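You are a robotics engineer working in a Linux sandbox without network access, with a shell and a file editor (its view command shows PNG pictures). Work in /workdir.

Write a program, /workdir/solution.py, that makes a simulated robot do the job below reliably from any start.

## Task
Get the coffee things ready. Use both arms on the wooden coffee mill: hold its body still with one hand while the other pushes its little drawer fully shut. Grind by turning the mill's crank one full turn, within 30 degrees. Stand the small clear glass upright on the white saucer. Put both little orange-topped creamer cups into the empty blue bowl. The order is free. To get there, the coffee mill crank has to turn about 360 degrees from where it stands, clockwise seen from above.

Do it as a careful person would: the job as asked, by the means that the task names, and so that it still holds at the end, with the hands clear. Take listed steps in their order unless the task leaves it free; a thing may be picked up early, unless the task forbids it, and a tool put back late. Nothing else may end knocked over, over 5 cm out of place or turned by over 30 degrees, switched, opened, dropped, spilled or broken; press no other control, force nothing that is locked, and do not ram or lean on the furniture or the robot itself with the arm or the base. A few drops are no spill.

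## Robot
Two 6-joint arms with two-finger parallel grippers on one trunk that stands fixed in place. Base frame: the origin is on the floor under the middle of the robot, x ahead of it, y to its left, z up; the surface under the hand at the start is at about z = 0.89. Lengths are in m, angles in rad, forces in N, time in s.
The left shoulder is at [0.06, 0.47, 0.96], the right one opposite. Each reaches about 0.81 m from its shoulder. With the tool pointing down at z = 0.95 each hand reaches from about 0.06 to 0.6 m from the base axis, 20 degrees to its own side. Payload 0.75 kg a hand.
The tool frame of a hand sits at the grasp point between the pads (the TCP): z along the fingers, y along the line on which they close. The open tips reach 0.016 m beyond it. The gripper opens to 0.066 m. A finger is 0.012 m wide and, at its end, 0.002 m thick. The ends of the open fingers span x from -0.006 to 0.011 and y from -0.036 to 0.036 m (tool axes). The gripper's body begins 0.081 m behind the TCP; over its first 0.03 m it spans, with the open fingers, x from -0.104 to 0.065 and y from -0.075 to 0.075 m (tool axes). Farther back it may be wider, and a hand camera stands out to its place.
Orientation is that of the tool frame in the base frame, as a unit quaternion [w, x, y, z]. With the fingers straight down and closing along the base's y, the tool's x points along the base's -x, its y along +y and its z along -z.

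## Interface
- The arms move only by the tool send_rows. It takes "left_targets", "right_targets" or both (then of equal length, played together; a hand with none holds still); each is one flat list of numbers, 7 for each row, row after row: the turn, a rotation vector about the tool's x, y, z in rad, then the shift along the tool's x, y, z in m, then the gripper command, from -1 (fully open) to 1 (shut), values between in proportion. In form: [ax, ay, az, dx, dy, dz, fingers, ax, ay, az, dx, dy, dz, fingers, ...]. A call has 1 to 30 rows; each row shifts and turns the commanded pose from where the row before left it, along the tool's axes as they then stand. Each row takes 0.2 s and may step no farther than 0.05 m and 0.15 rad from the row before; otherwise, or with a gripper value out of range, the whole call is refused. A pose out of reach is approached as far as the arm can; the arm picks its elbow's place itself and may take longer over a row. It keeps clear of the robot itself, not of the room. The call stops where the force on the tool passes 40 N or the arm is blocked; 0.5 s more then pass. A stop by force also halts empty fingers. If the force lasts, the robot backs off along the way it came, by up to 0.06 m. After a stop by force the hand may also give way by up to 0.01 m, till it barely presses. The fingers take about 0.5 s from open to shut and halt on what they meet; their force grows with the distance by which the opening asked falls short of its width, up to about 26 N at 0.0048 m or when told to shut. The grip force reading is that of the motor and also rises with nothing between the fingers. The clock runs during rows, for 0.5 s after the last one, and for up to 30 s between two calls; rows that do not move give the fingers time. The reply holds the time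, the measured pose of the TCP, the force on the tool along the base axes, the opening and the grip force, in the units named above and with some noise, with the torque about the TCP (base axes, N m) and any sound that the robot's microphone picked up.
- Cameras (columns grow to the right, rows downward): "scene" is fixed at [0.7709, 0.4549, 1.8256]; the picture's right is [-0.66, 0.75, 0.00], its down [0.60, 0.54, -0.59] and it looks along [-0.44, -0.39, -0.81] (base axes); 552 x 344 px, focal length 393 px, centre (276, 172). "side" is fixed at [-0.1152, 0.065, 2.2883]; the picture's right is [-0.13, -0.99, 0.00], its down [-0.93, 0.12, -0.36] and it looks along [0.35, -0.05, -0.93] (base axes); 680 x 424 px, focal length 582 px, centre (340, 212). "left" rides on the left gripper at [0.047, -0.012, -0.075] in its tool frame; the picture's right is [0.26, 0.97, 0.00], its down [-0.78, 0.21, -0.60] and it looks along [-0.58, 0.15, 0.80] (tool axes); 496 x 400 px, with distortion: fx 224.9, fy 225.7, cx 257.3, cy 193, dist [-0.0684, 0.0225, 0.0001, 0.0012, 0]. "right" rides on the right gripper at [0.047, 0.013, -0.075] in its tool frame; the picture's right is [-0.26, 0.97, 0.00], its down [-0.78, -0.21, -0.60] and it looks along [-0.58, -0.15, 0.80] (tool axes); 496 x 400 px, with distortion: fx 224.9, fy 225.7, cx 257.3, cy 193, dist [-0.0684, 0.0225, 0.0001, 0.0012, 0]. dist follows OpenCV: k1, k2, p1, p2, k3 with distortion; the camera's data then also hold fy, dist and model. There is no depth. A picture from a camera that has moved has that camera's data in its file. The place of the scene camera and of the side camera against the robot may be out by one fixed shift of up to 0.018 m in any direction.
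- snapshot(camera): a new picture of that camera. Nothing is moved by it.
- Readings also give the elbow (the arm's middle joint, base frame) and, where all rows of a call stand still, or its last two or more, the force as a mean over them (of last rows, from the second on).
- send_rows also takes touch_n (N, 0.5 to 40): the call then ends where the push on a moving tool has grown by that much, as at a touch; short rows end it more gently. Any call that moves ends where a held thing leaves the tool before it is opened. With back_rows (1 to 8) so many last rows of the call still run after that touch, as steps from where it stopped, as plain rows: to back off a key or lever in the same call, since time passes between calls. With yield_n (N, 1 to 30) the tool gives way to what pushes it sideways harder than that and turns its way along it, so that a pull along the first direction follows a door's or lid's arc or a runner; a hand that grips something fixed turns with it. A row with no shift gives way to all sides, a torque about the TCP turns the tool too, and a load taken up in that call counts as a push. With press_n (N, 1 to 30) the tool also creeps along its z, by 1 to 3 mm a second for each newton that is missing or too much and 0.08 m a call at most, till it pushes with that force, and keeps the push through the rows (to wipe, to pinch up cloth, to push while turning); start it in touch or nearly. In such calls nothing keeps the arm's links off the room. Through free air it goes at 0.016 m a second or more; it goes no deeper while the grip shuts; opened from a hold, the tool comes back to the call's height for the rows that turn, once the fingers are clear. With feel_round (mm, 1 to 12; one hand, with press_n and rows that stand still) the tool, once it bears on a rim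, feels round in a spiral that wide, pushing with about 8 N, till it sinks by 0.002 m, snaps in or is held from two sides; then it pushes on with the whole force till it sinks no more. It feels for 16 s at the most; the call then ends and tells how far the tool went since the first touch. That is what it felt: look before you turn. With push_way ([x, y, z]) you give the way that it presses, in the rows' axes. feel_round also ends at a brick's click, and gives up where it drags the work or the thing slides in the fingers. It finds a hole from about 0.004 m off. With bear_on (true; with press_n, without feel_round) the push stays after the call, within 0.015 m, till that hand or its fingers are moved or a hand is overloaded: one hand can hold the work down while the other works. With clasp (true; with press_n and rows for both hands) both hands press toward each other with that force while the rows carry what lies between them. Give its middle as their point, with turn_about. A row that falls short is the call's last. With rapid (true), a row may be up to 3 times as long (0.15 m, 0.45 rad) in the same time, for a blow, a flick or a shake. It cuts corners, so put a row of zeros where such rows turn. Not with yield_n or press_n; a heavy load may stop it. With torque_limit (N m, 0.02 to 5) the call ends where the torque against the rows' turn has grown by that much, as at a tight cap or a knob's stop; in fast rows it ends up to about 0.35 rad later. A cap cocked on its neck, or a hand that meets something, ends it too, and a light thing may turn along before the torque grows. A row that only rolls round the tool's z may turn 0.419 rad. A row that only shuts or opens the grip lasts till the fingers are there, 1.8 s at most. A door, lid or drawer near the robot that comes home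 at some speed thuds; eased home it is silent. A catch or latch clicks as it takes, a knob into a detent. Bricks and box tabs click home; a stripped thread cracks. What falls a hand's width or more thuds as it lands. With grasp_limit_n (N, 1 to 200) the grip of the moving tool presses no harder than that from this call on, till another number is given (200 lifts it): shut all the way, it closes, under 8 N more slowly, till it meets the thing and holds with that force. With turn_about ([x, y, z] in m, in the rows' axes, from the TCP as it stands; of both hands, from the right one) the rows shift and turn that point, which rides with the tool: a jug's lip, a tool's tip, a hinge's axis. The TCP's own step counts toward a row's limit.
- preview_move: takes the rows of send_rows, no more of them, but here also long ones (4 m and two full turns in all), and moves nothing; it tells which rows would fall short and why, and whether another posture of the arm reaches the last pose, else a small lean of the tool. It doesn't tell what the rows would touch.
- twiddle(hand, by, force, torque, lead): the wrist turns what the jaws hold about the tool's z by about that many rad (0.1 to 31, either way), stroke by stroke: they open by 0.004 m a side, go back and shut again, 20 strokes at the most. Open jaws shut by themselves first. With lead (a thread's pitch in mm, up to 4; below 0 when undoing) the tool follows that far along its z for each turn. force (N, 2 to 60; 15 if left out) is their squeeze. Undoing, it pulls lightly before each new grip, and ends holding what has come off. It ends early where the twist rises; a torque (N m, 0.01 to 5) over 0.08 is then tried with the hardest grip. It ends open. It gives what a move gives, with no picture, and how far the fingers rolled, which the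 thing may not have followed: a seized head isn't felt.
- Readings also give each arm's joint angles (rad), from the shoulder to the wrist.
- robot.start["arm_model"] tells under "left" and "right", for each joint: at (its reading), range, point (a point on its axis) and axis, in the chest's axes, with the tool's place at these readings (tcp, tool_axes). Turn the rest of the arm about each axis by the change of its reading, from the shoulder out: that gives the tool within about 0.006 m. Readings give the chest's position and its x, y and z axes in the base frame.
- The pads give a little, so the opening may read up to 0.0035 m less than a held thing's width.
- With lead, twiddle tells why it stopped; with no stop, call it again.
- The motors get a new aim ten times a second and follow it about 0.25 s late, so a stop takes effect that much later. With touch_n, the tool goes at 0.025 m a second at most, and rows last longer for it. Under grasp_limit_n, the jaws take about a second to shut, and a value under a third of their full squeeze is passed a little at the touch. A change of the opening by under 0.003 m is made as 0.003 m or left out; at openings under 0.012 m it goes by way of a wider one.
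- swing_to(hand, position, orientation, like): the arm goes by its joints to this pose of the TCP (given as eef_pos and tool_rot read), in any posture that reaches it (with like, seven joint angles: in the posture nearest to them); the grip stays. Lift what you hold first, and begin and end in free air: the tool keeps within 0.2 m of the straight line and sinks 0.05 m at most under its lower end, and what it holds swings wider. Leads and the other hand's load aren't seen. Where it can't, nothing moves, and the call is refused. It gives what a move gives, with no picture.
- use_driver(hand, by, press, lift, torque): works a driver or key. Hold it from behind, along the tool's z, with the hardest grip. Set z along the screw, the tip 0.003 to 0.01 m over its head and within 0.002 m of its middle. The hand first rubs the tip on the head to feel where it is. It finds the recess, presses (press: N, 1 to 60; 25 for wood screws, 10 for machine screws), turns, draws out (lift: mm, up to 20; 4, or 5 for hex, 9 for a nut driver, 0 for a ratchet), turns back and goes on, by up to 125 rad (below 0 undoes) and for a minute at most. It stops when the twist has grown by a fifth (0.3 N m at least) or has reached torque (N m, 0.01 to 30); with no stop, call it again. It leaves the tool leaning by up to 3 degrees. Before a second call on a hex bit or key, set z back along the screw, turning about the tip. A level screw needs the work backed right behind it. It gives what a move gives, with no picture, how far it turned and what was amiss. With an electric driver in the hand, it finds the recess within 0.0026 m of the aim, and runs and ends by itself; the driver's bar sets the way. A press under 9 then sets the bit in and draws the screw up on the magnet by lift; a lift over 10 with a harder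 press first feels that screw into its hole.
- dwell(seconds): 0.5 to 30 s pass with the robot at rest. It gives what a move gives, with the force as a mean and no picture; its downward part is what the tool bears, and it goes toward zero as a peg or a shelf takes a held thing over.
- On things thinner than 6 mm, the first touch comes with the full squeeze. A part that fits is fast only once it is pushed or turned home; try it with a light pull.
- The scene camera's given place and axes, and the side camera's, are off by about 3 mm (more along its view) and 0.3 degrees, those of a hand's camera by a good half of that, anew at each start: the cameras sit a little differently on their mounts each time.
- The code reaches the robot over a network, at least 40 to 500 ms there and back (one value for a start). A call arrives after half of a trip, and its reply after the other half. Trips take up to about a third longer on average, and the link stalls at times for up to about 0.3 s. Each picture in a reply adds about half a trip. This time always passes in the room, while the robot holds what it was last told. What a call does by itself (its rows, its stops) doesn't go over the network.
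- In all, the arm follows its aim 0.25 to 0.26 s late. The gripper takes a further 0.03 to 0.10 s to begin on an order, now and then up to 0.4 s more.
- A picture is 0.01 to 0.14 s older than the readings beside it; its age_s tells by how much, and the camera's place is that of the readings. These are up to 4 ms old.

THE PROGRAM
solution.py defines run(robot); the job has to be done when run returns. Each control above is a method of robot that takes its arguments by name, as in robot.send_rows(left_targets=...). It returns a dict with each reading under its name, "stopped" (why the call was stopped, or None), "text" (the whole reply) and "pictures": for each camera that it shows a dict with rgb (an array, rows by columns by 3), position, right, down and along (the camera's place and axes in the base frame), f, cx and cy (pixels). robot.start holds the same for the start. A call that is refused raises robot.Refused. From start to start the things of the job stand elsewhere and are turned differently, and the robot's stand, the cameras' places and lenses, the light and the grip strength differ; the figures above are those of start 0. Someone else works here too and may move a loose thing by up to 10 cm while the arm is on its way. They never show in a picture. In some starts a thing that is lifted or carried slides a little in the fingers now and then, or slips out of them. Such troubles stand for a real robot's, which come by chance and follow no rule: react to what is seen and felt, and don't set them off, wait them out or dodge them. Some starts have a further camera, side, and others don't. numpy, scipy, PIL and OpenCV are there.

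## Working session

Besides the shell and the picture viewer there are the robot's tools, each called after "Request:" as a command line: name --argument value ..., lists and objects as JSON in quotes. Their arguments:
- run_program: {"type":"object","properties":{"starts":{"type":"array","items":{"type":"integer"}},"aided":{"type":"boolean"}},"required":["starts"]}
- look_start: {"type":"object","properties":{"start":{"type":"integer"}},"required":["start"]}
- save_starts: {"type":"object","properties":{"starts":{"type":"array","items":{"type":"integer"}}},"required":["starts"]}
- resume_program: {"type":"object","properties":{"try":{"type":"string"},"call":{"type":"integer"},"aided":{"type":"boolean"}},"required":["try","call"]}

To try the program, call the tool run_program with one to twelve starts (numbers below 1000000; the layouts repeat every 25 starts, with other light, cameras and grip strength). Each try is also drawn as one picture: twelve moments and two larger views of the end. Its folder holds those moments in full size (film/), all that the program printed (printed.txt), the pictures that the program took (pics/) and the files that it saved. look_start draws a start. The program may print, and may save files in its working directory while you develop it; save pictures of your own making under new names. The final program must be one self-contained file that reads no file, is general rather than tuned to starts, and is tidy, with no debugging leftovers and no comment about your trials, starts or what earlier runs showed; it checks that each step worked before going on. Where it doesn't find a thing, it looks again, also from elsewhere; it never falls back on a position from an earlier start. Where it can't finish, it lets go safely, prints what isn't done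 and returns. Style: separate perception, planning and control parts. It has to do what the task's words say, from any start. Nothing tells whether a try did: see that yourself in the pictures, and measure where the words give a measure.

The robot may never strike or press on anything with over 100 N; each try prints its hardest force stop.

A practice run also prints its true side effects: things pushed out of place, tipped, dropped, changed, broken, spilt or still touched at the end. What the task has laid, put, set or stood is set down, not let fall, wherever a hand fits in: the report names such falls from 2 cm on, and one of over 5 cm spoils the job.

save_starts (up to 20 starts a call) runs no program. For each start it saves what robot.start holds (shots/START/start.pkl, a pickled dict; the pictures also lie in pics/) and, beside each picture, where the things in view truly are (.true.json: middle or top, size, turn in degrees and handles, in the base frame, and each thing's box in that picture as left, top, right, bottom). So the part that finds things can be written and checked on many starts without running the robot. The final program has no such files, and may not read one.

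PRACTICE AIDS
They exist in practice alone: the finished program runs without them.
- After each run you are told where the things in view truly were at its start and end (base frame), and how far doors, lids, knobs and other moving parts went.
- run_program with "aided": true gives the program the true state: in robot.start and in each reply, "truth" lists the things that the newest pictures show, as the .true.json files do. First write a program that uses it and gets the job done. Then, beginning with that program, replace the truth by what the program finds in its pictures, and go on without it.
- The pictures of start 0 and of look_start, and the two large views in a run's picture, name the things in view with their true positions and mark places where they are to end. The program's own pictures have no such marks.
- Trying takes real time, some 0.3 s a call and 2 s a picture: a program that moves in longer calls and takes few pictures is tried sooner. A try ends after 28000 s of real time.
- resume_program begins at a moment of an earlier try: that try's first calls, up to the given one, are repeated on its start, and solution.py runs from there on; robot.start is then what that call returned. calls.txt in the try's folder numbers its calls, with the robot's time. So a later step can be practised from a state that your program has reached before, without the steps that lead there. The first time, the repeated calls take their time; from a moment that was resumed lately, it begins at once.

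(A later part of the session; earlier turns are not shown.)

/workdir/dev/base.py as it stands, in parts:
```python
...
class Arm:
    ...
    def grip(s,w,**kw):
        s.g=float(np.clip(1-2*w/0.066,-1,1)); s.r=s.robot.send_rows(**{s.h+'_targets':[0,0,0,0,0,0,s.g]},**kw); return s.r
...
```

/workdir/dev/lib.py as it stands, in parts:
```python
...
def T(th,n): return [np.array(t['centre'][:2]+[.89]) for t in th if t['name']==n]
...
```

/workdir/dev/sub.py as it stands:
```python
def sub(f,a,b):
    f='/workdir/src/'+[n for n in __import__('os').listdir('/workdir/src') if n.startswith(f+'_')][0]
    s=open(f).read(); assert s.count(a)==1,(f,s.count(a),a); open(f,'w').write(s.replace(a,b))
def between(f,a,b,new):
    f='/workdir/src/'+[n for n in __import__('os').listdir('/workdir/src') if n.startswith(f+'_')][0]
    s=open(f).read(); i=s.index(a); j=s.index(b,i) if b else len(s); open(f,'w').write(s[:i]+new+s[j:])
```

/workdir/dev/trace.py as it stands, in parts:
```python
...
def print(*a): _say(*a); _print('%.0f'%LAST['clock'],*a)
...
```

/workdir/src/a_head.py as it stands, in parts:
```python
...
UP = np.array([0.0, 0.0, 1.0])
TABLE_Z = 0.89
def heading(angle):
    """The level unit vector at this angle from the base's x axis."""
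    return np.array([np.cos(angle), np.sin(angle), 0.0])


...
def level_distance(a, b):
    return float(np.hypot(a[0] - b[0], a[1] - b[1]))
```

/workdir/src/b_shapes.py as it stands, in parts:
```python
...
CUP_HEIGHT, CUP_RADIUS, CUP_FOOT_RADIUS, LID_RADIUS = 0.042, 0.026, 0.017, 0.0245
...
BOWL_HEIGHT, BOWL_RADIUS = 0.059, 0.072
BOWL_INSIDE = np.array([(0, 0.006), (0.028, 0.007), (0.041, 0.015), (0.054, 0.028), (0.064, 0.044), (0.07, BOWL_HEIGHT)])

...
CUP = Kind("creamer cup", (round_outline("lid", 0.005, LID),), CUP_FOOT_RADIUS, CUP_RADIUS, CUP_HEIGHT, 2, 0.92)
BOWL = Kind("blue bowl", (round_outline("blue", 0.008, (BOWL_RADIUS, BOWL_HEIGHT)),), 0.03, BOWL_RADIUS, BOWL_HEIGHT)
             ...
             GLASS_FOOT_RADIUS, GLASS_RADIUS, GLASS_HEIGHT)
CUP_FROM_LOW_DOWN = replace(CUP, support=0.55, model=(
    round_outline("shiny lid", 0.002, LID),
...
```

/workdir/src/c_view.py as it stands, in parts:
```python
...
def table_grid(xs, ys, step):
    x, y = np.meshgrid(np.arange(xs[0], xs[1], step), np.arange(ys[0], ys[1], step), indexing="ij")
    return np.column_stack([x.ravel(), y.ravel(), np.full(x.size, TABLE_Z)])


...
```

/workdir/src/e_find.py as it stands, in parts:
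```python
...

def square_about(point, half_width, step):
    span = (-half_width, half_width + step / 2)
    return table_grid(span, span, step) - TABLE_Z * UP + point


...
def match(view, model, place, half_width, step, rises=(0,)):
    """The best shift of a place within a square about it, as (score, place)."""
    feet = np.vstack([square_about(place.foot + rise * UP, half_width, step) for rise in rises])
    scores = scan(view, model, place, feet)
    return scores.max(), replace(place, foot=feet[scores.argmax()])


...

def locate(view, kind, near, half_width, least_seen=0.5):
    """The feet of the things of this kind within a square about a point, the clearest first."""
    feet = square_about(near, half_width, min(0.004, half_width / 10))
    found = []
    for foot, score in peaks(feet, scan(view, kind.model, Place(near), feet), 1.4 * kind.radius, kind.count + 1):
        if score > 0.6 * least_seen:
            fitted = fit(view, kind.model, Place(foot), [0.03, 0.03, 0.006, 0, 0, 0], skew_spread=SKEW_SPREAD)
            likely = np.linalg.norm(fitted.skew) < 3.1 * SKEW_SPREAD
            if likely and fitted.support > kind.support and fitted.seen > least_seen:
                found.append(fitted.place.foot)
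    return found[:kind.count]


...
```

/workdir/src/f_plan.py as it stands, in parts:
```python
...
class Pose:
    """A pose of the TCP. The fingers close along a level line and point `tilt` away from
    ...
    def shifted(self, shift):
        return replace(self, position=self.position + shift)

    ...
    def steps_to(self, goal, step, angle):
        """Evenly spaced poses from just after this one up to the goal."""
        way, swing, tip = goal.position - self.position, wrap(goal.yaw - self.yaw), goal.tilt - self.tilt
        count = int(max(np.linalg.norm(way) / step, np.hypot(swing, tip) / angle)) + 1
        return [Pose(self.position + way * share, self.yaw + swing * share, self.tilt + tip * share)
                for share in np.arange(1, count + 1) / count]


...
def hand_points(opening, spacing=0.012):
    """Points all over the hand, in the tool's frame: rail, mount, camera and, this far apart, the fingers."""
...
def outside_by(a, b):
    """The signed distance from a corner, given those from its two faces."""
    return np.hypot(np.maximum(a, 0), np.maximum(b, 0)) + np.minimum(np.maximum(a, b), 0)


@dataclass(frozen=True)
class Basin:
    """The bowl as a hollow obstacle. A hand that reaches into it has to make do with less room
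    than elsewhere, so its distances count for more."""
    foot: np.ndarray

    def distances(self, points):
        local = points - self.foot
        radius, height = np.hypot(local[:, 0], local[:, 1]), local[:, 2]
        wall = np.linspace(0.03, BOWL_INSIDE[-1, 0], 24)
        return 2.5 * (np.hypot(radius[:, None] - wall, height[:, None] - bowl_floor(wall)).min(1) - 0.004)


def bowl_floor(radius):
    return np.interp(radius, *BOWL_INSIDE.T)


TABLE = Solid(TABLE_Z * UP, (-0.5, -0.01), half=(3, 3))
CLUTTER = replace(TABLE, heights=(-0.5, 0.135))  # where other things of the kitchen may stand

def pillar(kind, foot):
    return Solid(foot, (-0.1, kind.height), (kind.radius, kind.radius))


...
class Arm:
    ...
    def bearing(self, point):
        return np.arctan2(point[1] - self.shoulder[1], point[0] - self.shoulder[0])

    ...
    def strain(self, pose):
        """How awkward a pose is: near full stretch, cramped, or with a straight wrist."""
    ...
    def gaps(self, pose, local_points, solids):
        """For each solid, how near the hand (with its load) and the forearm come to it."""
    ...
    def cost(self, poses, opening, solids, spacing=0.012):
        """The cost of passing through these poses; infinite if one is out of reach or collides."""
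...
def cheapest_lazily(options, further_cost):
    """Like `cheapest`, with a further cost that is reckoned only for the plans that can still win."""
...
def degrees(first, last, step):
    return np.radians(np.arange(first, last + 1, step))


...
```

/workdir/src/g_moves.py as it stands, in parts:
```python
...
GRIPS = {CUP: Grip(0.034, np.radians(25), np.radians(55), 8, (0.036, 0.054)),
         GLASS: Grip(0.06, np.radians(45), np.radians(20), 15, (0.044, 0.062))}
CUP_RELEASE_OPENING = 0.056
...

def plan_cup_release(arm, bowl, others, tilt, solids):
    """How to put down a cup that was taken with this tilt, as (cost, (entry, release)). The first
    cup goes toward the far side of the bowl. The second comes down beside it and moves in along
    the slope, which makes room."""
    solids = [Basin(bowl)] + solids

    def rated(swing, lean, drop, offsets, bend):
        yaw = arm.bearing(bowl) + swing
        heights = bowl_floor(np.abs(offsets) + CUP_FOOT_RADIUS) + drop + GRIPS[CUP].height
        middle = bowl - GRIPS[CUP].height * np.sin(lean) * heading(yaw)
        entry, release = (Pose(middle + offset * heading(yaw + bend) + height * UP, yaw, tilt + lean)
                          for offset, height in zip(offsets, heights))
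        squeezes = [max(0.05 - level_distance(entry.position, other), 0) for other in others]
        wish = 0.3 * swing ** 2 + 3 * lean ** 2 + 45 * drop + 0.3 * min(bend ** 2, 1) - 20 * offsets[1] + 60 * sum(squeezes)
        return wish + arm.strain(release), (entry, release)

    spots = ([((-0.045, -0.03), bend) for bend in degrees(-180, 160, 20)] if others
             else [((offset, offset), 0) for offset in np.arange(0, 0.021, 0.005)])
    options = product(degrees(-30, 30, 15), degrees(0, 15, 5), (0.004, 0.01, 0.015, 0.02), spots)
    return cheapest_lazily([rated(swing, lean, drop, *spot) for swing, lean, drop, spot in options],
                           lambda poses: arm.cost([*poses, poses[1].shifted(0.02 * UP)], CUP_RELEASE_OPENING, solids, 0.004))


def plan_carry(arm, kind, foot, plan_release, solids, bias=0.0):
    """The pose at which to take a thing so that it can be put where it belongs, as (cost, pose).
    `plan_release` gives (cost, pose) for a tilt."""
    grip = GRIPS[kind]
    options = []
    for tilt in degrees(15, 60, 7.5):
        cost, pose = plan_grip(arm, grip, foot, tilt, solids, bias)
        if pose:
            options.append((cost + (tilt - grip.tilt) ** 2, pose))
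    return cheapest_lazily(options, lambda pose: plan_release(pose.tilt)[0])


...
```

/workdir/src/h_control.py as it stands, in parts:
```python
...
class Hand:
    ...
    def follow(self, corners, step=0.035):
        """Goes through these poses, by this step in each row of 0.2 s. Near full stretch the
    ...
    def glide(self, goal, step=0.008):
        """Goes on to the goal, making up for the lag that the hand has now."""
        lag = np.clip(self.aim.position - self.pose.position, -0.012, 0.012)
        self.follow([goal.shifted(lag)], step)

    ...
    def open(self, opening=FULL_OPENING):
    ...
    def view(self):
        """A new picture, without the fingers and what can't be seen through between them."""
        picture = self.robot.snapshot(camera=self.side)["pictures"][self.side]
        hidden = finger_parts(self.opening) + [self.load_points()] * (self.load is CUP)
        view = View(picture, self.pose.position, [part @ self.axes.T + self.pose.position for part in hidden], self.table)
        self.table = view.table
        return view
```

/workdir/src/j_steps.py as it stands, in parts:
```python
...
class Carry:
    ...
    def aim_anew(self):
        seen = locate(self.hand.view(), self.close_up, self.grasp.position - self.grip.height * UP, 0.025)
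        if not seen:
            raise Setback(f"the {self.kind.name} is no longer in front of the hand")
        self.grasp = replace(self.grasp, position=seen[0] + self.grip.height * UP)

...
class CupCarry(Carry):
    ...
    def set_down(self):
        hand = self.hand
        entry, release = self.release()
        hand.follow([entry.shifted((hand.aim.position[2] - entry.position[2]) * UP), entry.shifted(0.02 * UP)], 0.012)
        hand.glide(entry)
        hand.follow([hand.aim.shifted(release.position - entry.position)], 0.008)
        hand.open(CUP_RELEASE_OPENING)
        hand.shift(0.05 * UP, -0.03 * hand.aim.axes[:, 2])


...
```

```bash
cd /workdir/dev; python - <<'E'
from sub import *
sub('e','''def locate(view, kind, near, half_width, least_seen=0.5):
    """The feet of the things of this kind within a square about a point, the clearest first."""
    feet = square_about(near, half_width, min(0.004, half_width / 10))
''','''def locate(view, kind, near, half_width, least_seen=0.5, rises=(0,)):
    """The feet of the things of this kind within a square about a point, the clearest first."""
    feet = square_about(near, half_width, min(0.004, half_width / 10), rises)
''')
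sub('e','''def square_about(point, half_width, step):
    span = (-half_width, half_width + step / 2)
    return table_grid(span, span, step) - TABLE_Z * UP + point
''','''def square_about(point, half_width, step, rises=(0,)):
    span = (-half_width, half_width + step / 2)
    return np.vstack([table_grid(span, span, step) + (rise - TABLE_Z) * UP + point for rise in rises])
''')
sub('e',"feet = np.vstack([square_about(place.foot + rise * UP, half_width, step) for rise in rises])","feet = square_about(place.foot, half_width, step, rises)")
sub('j','''        seen = locate(self.hand.view(), self.close_up, self.grasp.position - self.grip.height * UP, 0.025)
''','''        foot = self.grasp.position - self.grip.height * UP
        seen = locate(self.hand.view(), self.close_up, foot, 0.025, rises=(-0.014, -0.007, 0, 0.007, 0.014))
''')
sub('b','support=0.55, model','support=0.6, model')
sub('b',"BOWL_INSIDE = np.array([(0, 0.006), (0.028, 0.007), (0.041, 0.015), (0.054, 0.028), (0.064, 0.044), (0.07, BOWL_HEIGHT)])",
"BOWL_INSIDE = np.array([(0.0315, 0.006), (0.047, 0.028), (0.065, BOWL_HEIGHT)])  # radius and height of its wall")
between('f','class Basin:','TABLE =','''class Basin:
    """The bowl as a hollow obstacle. A hand that reaches into it has to make do with a few
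    millimetres of room, so its distances count for more."""
    foot: np.ndarray

    def distances(self, points):
        local = points - self.foot
        radius, height = np.hypot(local[:, 0], local[:, 1]), local[:, 2]
        aside = np.maximum(0.85 * (bowl_width(height) - radius), radius - BOWL_RADIUS)
        return 8 * outside_by(aside, height - BOWL_HEIGHT)


def bowl_width(height):
    """The radius of the bowl's inside at this height."""
    return np.interp(height, *BOWL_INSIDE.T[::-1])


''')
between('g','def plan_cup_release','def plan_carry','''def plan_cup_release(arm, bowl, others, tilt, solids):
    """How to put down a cup that was taken with this tilt, as (cost, (entry, release)). The first
    cup goes to the far side of the bowl's floor. The second comes down the wall beside it, as low
    as the fingers can go, and so pushes it aside."""
    solids = [Basin(bowl)] + solids

    def rated(swing, lean, height, bend):
        yaw = arm.bearing(bowl) + swing

        def foot_at(z):
            by_wall = bowl_width(z - CUP_FOOT_RADIUS * np.sin(lean)) - CUP_FOOT_RADIUS - 0.0035
            return bowl + (-by_wall if others else 0.012) * heading(yaw + bend) + z * UP

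        to_tcp = GRIPS[CUP].height * (np.cos(lean) * UP - np.sin(lean) * heading(yaw))
        entry, release = (Pose(foot_at(z) + to_tcp, yaw, tilt + lean) for z in (BOWL_HEIGHT + 0.004, height))
        squeezes = [max(0.052 - level_distance(foot_at(0.006 + CUP_HEIGHT), other), 0) for other in others]
        wish = 0.3 * swing ** 2 + 3 * lean ** 2 + 45 * height + 0.3 * min(bend ** 2, 1) + 60 * sum(squeezes)
        return wish + arm.strain(release), (entry, release)

    heights, bends = (np.arange(0.022, 0.04, 0.003), degrees(-180, 160, 20)) if others else (np.arange(0.01, 0.03, 0.003), [0])
    options = product(degrees(-30, 30, 15), degrees(0, 20, 5), heights, bends)
    return cheapest_lazily([rated(*option) for option in options],
                           lambda poses: arm.cost([*poses, poses[1].shifted(0.02 * UP)], CUP_RELEASE_OPENING, solids, 0.004))


''')
sub('j','''        hand.follow([entry.shifted((hand.aim.position[2] - entry.position[2]) * UP), entry.shifted(0.02 * UP)], 0.012)
        hand.glide(entry)
        hand.follow([hand.aim.shifted(release.position - entry.position)], 0.008)
''','''        hand.follow([entry.shifted((hand.aim.position[2] - entry.position[2]) * UP)], 0.012)
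        for pose in [entry] + entry.steps_to(release, 0.013, 1):
            hand.glide(pose)
''')
E
cat t15.py
```

```text
from lib import *
dg=lambda a:int(round(np.degrees(wrap(a))))
for i in (eval(sys.argv[1]) if len(sys.argv)>1 else range(25)):
    s,th=load(i); L,R=Arm(s,'left'),Arm(s,'right'); t0=time.time()
    m=Place(T(th,'hand coffee mill')[0],np.radians(120),.06,np.radians(210)); bowl=T(th,'cereal bowl')[0]; sau=T(th,'saucer')[0]; gl=T(th,'small glass')[0]; cups=T(th,'creamer cup')
    st=lambda a,p:'%.3f'%np.linalg.norm(a.to_wrist(p))
    M=mill_solids(m)+crank_solids(m); out='%2d '%i; others=[]
    for k,c in enumerate(cups):
        base=[TABLE,pillar(GLASS,gl),pillar(SAUCER,sau)]+M+([pillar(CUP,cups[1])] if k==0 else [])
        rel=lambda t:plan_cup_release(L,bowl,others,t,base)
        cost,p=plan_carry(L,CUP,c,rel,base+[pillar(BOWL,bowl)])
        if p is None: out+='cup NONE '; continue
        c2,(e,q)=rel(p.tilt); d=q.position-bowl
        out+='cup %.1f t%d>%d y%d off %.0f z%.0f gap%.0f %s| '%(cost,dg(p.tilt),dg(q.tilt),dg(p.yaw-L.bearing(c)),d@heading(q.yaw)*1e3,d[2]*1e3,1e3*min(L.gaps(u,hand_points(.058),[Basin(bowl)])[0] for u in (e,q,q.shifted(.02*UP)))/2.5+6,st(L,q)); others=[q.position]
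    base=[TABLE,pillar(BOWL,bowl)]+M
    cost,p=plan_carry(R,GLASS,gl,lambda t:plan_grip(R,GRIPS[GLASS],sau+.007*UP,t,base),base+[pillar(SAUCER,sau)])
    out+='glass %.1f '%cost+('t%d y%d %s| '%(dg(p.tilt),dg(p.yaw-R.bearing(gl)),st(R,p)) if p else '')
    base=[TABLE,pillar(BOWL,bowl),pillar(GLASS,gl),pillar(SAUCER,sau)]
    cost,p=plan_hold(R,m,base+M); out+='hold %.1f '%cost+('t%d y%d %s| '%(dg(p.tilt),dg(p.yaw),st(R,p)) if p else '')
    cost,p=plan_push(L,m,base+crank_solids(m)); out+='push %.1f '%cost+('%d t%d %s'%(dg(p[0]),dg(p[1]),st(L,push_pose(m,0,*p))) if p else '')
    print(out,'%.1fs'%(time.time()-t0))
```

```bash
cd /workdir/dev; python - <<'E'
s=open('t15.py').read()
s=s.replace("1e3*min(L.gaps(u,hand_points(.058),[Basin(bowl)])[0] for u in (e,q,q.shifted(.02*UP)))/2.5+6","1e3*min(L.gaps(u,hand_points(.056,.004),[Basin(bowl)])[0] for u in (e,q,q.shifted(.02*UP)))/8").replace("others=[q.position]","others=[bowl+.012*heading(q.yaw)]")
s=s.replace("    base=[TABLE,pillar(BOWL,bowl)]+M\n","    if len(sys.argv)>2: print(out,'%.1fs'%(time.time()-t0)); continue\n    base=[TABLE,pillar(BOWL,bowl)]+M\n")
open('t15.py','w').write(s)
E
python t15.py "(0,1,3,6,7,9,11,16,17,22,23,24)" c
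```

```text
 0 cup 0.5 t22>22 y0 off 12 z44 gap8 0.538| cup 1.1 t22>22 y0 off -22 z56 gap5 0.510|  4.1s
 1 cup 0.5 t30>30 y0 off 12 z44 gap6 0.531| cup 1.1 t22>22 y0 off -22 z56 gap5 0.528|  4.3s
 3 cup 2.1 t45>60 y-30 off 3 z61 gap3 0.573| cup 1.8 t52>52 y-30 off -28 z65 gap4 0.561|  5.3s
 6 cup 1.7 t45>60 y15 off 3 z61 gap3 0.564| cup 1.8 t45>50 y-30 off -30 z65 gap4 0.556|  5.3s
 7 cup 2.6 t45>60 y-30 off 3 z61 gap3 0.584| cup 1.9 t52>57 y-30 off -30 z65 gap2 0.558|  4.7s
 9 cup 1.5 t45>55 y0 off 6 z55 gap2 0.567| cup 1.5 t45>45 y-15 off -24 z59 gap2 0.565|  5.3s
11 cup 2.7 t45>60 y0 off 3 z61 gap3 0.586| cup 1.9 t52>57 y-30 off -30 z65 gap2 0.559|  4.9s
16 cup 1.9 t45>60 y-45 off 3 z61 gap3 0.560| cup 1.7 t45>45 y-30 off -24 z59 gap2 0.572|  5.7s
17 cup 2.3 t45>60 y-15 off 3 z61 gap3 0.580| cup 1.9 t52>52 y-30 off -28 z65 gap4 0.568|  5.4s
22 cup 2.4 t45>60 y-45 off 3 z61 gap3 0.580| cup 2.1 t52>57 y-45 off -30 z65 gap2 0.554|  5.2s
23 cup 2.0 t45>60 y-30 off 3 z61 gap3 0.575| cup 1.9 t52>52 y-30 off -28 z65 gap4 0.563|  5.2s
24 cup 1.6 t45>55 y45 off 6 z55 gap2 0.562| cup 1.5 t45>45 y-30 off -24 z59 gap2 0.560|  4.9s
```

```bash
cd /workdir; ls; ls src dev; wc -l src/*.py; cat dev/build.sh
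```

```text
__pycache__
dev
pics
runs
shots
solution.py
src
start0
dev:
base.py
build.sh
cam.py
cups.py
data.py
dx.pkl
e2.py
e3.py
e4.py
e5.py
e6.py
e7.py
e8.py
ev.py
fit0.py
fit1.py
hook.py
inb.py
inb2.py
lag.pkl
layouts.txt
lib.py
m.png
m1.png
m2.png
m3.png
mont.py
mv.py
o0.txt
o1.txt
ortho.py
presses.py
rp.py
show.py
showlog.py
sub.py
t1.py
t10.py
t11.py
t12.py
t13.py
t14.py
t15.py
t16.py
t17.py
t18.py
t19.py
t2.py
t20.py
t21.py
t22.py
t23.py
t24.py
t25.py
t26.py
t27.py
t28.py
t29.py
t3.py
t4.py
t5.py
t6.py
t7.py
t8.py
t9.py
trace.py
zoom.py

src:
a_head.py
b_shapes.py
c_view.py
d_match.py
e_find.py
f_plan.py
g_moves.py
h_control.py
i_bench.py
j_steps.py
   36 src/a_head.py
  123 src/b_shapes.py
  119 src/c_view.py
  183 src/d_match.py
  154 src/e_find.py
  285 src/f_plan.py
  146 src/g_moves.py
  211 src/h_control.py
  200 src/i_bench.py
  323 src/j_steps.py
 1780 total
#!/bin/bash
# build.sh [extra dev files...] : concatenates src/*.py and the extras into solution.py
cd /workdir
python - "$@" <<'P'
import glob,sys
parts=[open(f).read().strip('\n') for f in sorted(glob.glob('src/*.py'))+['dev/'+a for a in sys.argv[1:]]]
open('solution.py','w').write('\n\n\n'.join(parts)+'\n')
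P
python -m py_compile solution.py && wc -l solution.py
```

```bash
cd /workdir; cat src/a_head.py src/b_shapes.py src/c_view.py
```

```text
"""Get the coffee things ready: creamer cups into the bowl, the mill's drawer shut
and its crank turned once, the glass onto the saucer.

The file has four parts: perception (where things are), planning (which poses the
hands take), control (moving the arms) and the steps of the job.
Lengths are in m, angles in rad, all in the robot's base frame unless stated.
"""
from dataclasses import dataclass, replace
from functools import cached_property, lru_cache, partial
from itertools import product

import cv2
import numpy as np
from scipy.spatial.transform import Rotation

UP = np.array([0.0, 0.0, 1.0])
TABLE_Z = 0.89


def heading(angle):
    """The level unit vector at this angle from the base's x axis."""
    return np.array([np.cos(angle), np.sin(angle), 0.0])


def turn(rotvec):
    return cv2.Rodrigues(np.asarray(rotvec, float))[0]


def wrap(angle):
    return (angle + np.pi) % (2 * np.pi) - np.pi


def level_distance(a, b):
    return float(np.hypot(a[0] - b[0], a[1] - b[1]))


# ======================================================================================
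# Perception: the shapes of the things
# ======================================================================================

CUP_HEIGHT, CUP_RADIUS, CUP_FOOT_RADIUS, LID_RADIUS = 0.042, 0.026, 0.017, 0.0245
GLASS_HEIGHT, GLASS_RADIUS, GLASS_FOOT_RADIUS = 0.09, 0.03, 0.025
SAUCER_HEIGHT, SAUCER_RADIUS, SAUCER_FLOOR = 0.023, 0.07, 0.007
BOWL_HEIGHT, BOWL_RADIUS = 0.059, 0.072
BOWL_INSIDE = np.array([(0.0315, 0.006), (0.047, 0.028), (0.065, BOWL_HEIGHT)])  # radius and height of its wall

# The mill in its own frame: x the way the drawer comes out, z up from the table.
MILL_TOP = 0.094
DRAWER_FRONT, DRAWER_MIDDLE = 0.059, 0.041
POST_X, POST_RADIUS = -0.061, 0.005
CRANK_RADIUS, KNOB_WAIST = 0.075, 0.228
KNOB_PROFILE = ((0.0053, 0.2), (0.0128, KNOB_WAIST), (0.0084, 0.2415))


@dataclass(frozen=True)
class Place:
    """Where a thing is. Only the mill has a drawer (how far out) and a crank (its heading)."""
    foot: np.ndarray
    yaw: float = 0.0
    drawer: float = 0.0
    crank: float = 0.0

    def point(self, x, y, z):
        return self.foot + turn(UP * self.yaw) @ [x, y, z]

    def knob(self):
        return self.foot + CRANK_RADIUS * heading(self.crank) + KNOB_WAIST * UP


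def lathe(profile, sides=32):
    """Corners of a convex solid that is round about z; the profile holds (radius, z) pairs."""
    a = np.arange(sides) * 2 * np.pi / sides
    return np.vstack([np.column_stack([r * np.cos(a), r * np.sin(a), np.full(sides, z)])
                      for r, z in profile])


def block(xs, ys, zs):
    return np.array([[x, y, z] for x in xs for y in ys for z in zs], float)


def along_x(corners, height):
    """A shape that was made about z, laid along x at this height."""
    return corners[:, [2, 0, 1]] + height * UP


def plate(half_width, bottom, top):
    return block((-half_width, half_width), (-half_width, half_width), (bottom, top))


def mill_parts(place):
    front = DRAWER_FRONT + place.drawer
    drawer = np.vstack([block((0, front - 0.006), (-0.0476, 0.0476), (0.0166, 0.066)),
                        block((0, front), (-0.0416, 0.0416), (0.0166, 0.066))])
    return [plate(0.07, 0, 0.0104), plate(0.06, 0.0104, 0.075), plate(0.066, 0.075, MILL_TOP),
            drawer,
            along_x(lathe(((0.011, front + 0.02), (0.0077, front + 0.026)), 12), DRAWER_MIDDLE),
            lathe(((0.0282, MILL_TOP), (0.0494, 0.1456))),
            lathe(((POST_RADIUS, MILL_TOP), (POST_RADIUS, 0.163)), 12) + [POST_X, 0, 0],
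            along_x(lathe(((POST_RADIUS, POST_X + 0.01), (POST_RADIUS, -0.005)), 12), 0.1734)]


def knob_parts(place):
    return [lathe(KNOB_PROFILE, 16) + CRANK_RADIUS * heading(place.crank - place.yaw)]


def finger_parts(opening):
    """The two fingers in the tool's frame."""
    corners = ((0.0065, 0, 0.016), (0.0065, 0.002, 0.016), (0.019, 0, -0.066),
               (0.019, 0.034, -0.066), (0.016, 0.034, -0.036))
    return [np.array([(sx * x, sy * (opening / 2 + y), z) for x, y, z in corners for sx in (-1, 1)])
            for sy in (-1, 1)]


@dataclass(frozen=True)
class Outline:
    """The common outline of some convex parts, and the material that fills it."""
    parts: object
    material: str
    margin: float


@dataclass(frozen=True)
class Kind:
    """A kind of round thing: its outlines, its size, how many of it there are, and the share of
    its outlines that a close look has to show."""
    name: str
    model: tuple
    foot_radius: float
    radius: float
    height: float
    count: int = 1
    support: float = 0.6

    def hull(self, foot):
        return foot + lathe(((self.foot_radius, 0), (self.radius, self.height)), 12)


def round_outline(material, margin, *profile):
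    corners = lathe(profile, 64 if profile[0][0] > 0.05 else 32)
    return Outline(lambda place: [corners], material, margin)


LID = (LID_RADIUS, CUP_HEIGHT)
GLASS_OUTSIDE = ((GLASS_FOOT_RADIUS, 0), (GLASS_RADIUS, GLASS_HEIGHT))
GLASS_INSIDE = ((0.0215, 0.0085), (0.0265, GLASS_HEIGHT))

CUP = Kind("creamer cup", (round_outline("lid", 0.005, LID),), CUP_FOOT_RADIUS, CUP_RADIUS, CUP_HEIGHT, 2, 0.92)
BOWL = Kind("blue bowl", (round_outline("blue", 0.008, (BOWL_RADIUS, BOWL_HEIGHT)),), 0.03, BOWL_RADIUS, BOWL_HEIGHT)
SAUCER = Kind("saucer", (round_outline("white", 0.008, (SAUCER_RADIUS, SAUCER_HEIGHT)),),
              0.04, SAUCER_RADIUS, SAUCER_HEIGHT)
GLASS = Kind("glass", (round_outline("glass", 0.003, *GLASS_OUTSIDE), round_outline("glass", 0.003, *GLASS_INSIDE),
                       round_outline("glass floor", 0.003, (0.021, 0.0085))),
             GLASS_FOOT_RADIUS, GLASS_RADIUS, GLASS_HEIGHT)
CUP_FROM_LOW_DOWN = replace(CUP, support=0.6, model=(
    round_outline("shiny lid", 0.002, LID),
    round_outline("anything", 0.002, (CUP_FOOT_RADIUS, 0), (CUP_RADIUS - 0.0005, CUP_HEIGHT))))
GLASS_ON_SAUCER = replace(GLASS, model=(round_outline("glass on white", 0.003, *GLASS_OUTSIDE), GLASS.model[0]))
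MILL = (Outline(mill_parts, "wood", 0.005),)
KNOB = (Outline(knob_parts, "knob", 0.003),)
# ======================================================================================
# Perception: pictures
# ======================================================================================

def ramp(value, low, high):
    """0 at low, 1 at high, whichever of the two is the greater."""
    return np.clip((value - low) / (high - low), 0, 1)


def table_grid(xs, ys, step):
    x, y = np.meshgrid(np.arange(xs[0], xs[1], step), np.arange(ys[0], ys[1], step), indexing="ij")
    return np.column_stack([x.ravel(), y.ravel(), np.full(x.size, TABLE_Z)])


class View:
    """A picture with its camera. Colours are taken relative to the table's, which takes out
    the light and the camera's cast. `tcp` is given for a camera that rides on a hand."""

    def __init__(self, picture, tcp=None, hidden=(), known_table=None):
        self.rgb = np.asarray(picture["rgb"], np.float32) + 4
        self.position = np.asarray(picture["position"], float)
        u, _, vt = np.linalg.svd(np.column_stack([picture["right"], picture["down"], picture["along"]]))
        self.axes = u @ vt
        self.focal = np.array([picture["f"], picture.get("fy", picture["f"])])
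        self.centre = np.array([picture["cx"], picture["cy"]])
        self.dist = np.asarray(picture.get("dist", np.zeros(5)), float)
        self.tcp = tcp
        self.clear = np.ones(self.rgb.shape[:2], np.float32)
        for corners in hidden:
            self.hide(corners)
        self.table = self._table_colour(known_table)
        self._maps = {}

    def project(self, points):
        """Pixels of the points; those behind or far beside the camera land outside the picture."""
        local = (points - self.position) @ self.axes
        depth = np.maximum(local[..., 2], 1e-3)
        x, y = np.clip(local[..., 0] / depth, -3, 3), np.clip(local[..., 1] / depth, -3, 3)
        if self.dist.any():
            k1, k2, p1, p2, k3 = self.dist
            r = x * x + y * y
            gain = 1 + r * (k1 + r * (k2 + r * k3))
            x, y = (x * gain + 2 * p1 * x * y + p2 * (r + 2 * x * x),
                    y * gain + p1 * (r + 2 * y * y) + 2 * p2 * x * y)
        return np.stack([x, y], -1) * self.focal + self.centre

    @staticmethod
    def sample(image, pixels):
        """The image at these pixels (rows by columns by 2); 0 outside it."""
        return cv2.remap(image, pixels.astype(np.float32), None, cv2.INTER_LINEAR)

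    def hide(self, corners, margin=4):
        """Leave out the pixels that this convex solid covers."""
        self.clear *= 1 - self.covered(corners, margin)

    def covered(self, corners, margin):
        """A map that is 1 on and about the pixels that this convex solid covers."""
        mask = np.zeros_like(self.clear)
        share = np.linspace(0, 1, 9)[:, None, None, None]
        points = (corners[:, None] * share + corners[None] * (1 - share)).reshape(-1, 3)
        local = (points - self.position) @ self.axes
        points = points[np.hypot(local[:, 0], local[:, 1]) < 2.2 * local[:, 2]]
        if len(points) > 2:
            hull = cv2.convexHull(self.project(points).round().astype(np.int32))
            cv2.fillConvexPoly(mask, hull, 1)
            cv2.polylines(mask, [hull], True, 1, 2 * margin)
        return mask

    def _table_colour(self, known):
        spots = table_grid((0.28, 0.8), (-0.55, 0.4), 0.01)
        if self.tcp is not None:
            spots = spots[np.linalg.norm(spots - self.position, axis=1) < 0.45]
        if len(spots):
            pixels = self.project(spots)[None]
            colours = self.sample(self.rgb, pixels)[0][self.sample(self.clear, pixels)[0] > 0.99]
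            red, green, blue = colours.T
            colours = colours[(green > 70) & (red > green) & (red < 1.45 * green)
                              & (blue < 0.88 * red) & (blue > 0.4 * red)]
            if len(colours) > (0 if known is None else 150):
                return np.median(colours, axis=0)
        return np.array([206, 185, 145], np.float32) if known is None else known

    def material(self, name):
        """Two maps of a material: how like it each pixel is, and a sharp one that drops at its edge."""
        if name not in self._maps:
            shade = cv2.GaussianBlur(self.rgb, (0, 0), 0.7) / self.table
            self._maps[name] = tuple(np.ascontiguousarray(m, np.float32) for m in material_maps(name, shade))
        return self._maps[name]


def material_maps(name, shade):
    red, green, blue = shade.transpose(2, 0, 1)
    light, redness, blueness = np.log(green), np.log(red / green), np.log(blue / green)
    cool = blueness - redness
    dull = ramp(blueness, -0.8, -0.62)  # brass and fruit are of a purer orange than the lids
    if name == "lid":
        return ramp(redness, 0.1, 0.2) * ramp(blueness, -0.18, -0.32) * dull, -blue
    if name == "shiny lid":  # seen from low down it mirrors the room, and goes pale
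        return np.ones_like(cool), np.minimum(redness, 0.25)
    if name == "anything":
        return np.ones_like(cool), np.dstack([light, 1.5 * cool, 2 * redness])
    if name == "cup on blue":  # its white side counts too, but its lid for more
        return 0.7 * ramp(cool, 0.55, 0.4) + 0.3 * ramp(cool, 0.05, -0.08), -cool
    if name == "blue":
        return ramp(cool, 0.3, 0.55) * ramp(light, 0.15, 0.0) * ramp(light, -1.5, -1.1), blue - red
    if name == "white":
        return ramp(cool, 0.12, 0.24) * ramp(cool, 0.7, 0.55) * ramp(light, -0.15, 0.0), blue
    if name == "wood":
        return ramp(np.log(blue), -0.4, -0.7) * ramp(cool, -0.02, -0.15), 0.5 * np.minimum(redness, 0.3) - (green + blue) / 2
    if name == "knob":
        tint = np.minimum(redness, redness + blueness + 0.15)
        return ramp(tint, 0.05, 0.16) * ramp(light, -0.05, -0.3), np.clip(tint, -0.1, 0.25) - 0.3 * np.maximum(green, 0.5)
    if name == "glass on white":
        return ramp(cool, 0.1, 0.2) * ramp(light, -0.5, -0.3), -light
    # The planks are bluer where they are lighter; glass dims them without making them browner.
    on_table = ramp(light, -0.75, -0.55) * ramp(np.abs(redness), 0.22, 0.14) * ramp(np.abs(blueness), 0.32, 0.22)
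    if name == "glass":
        return on_table, 0.7 * cool - light
    return on_table, cool
```

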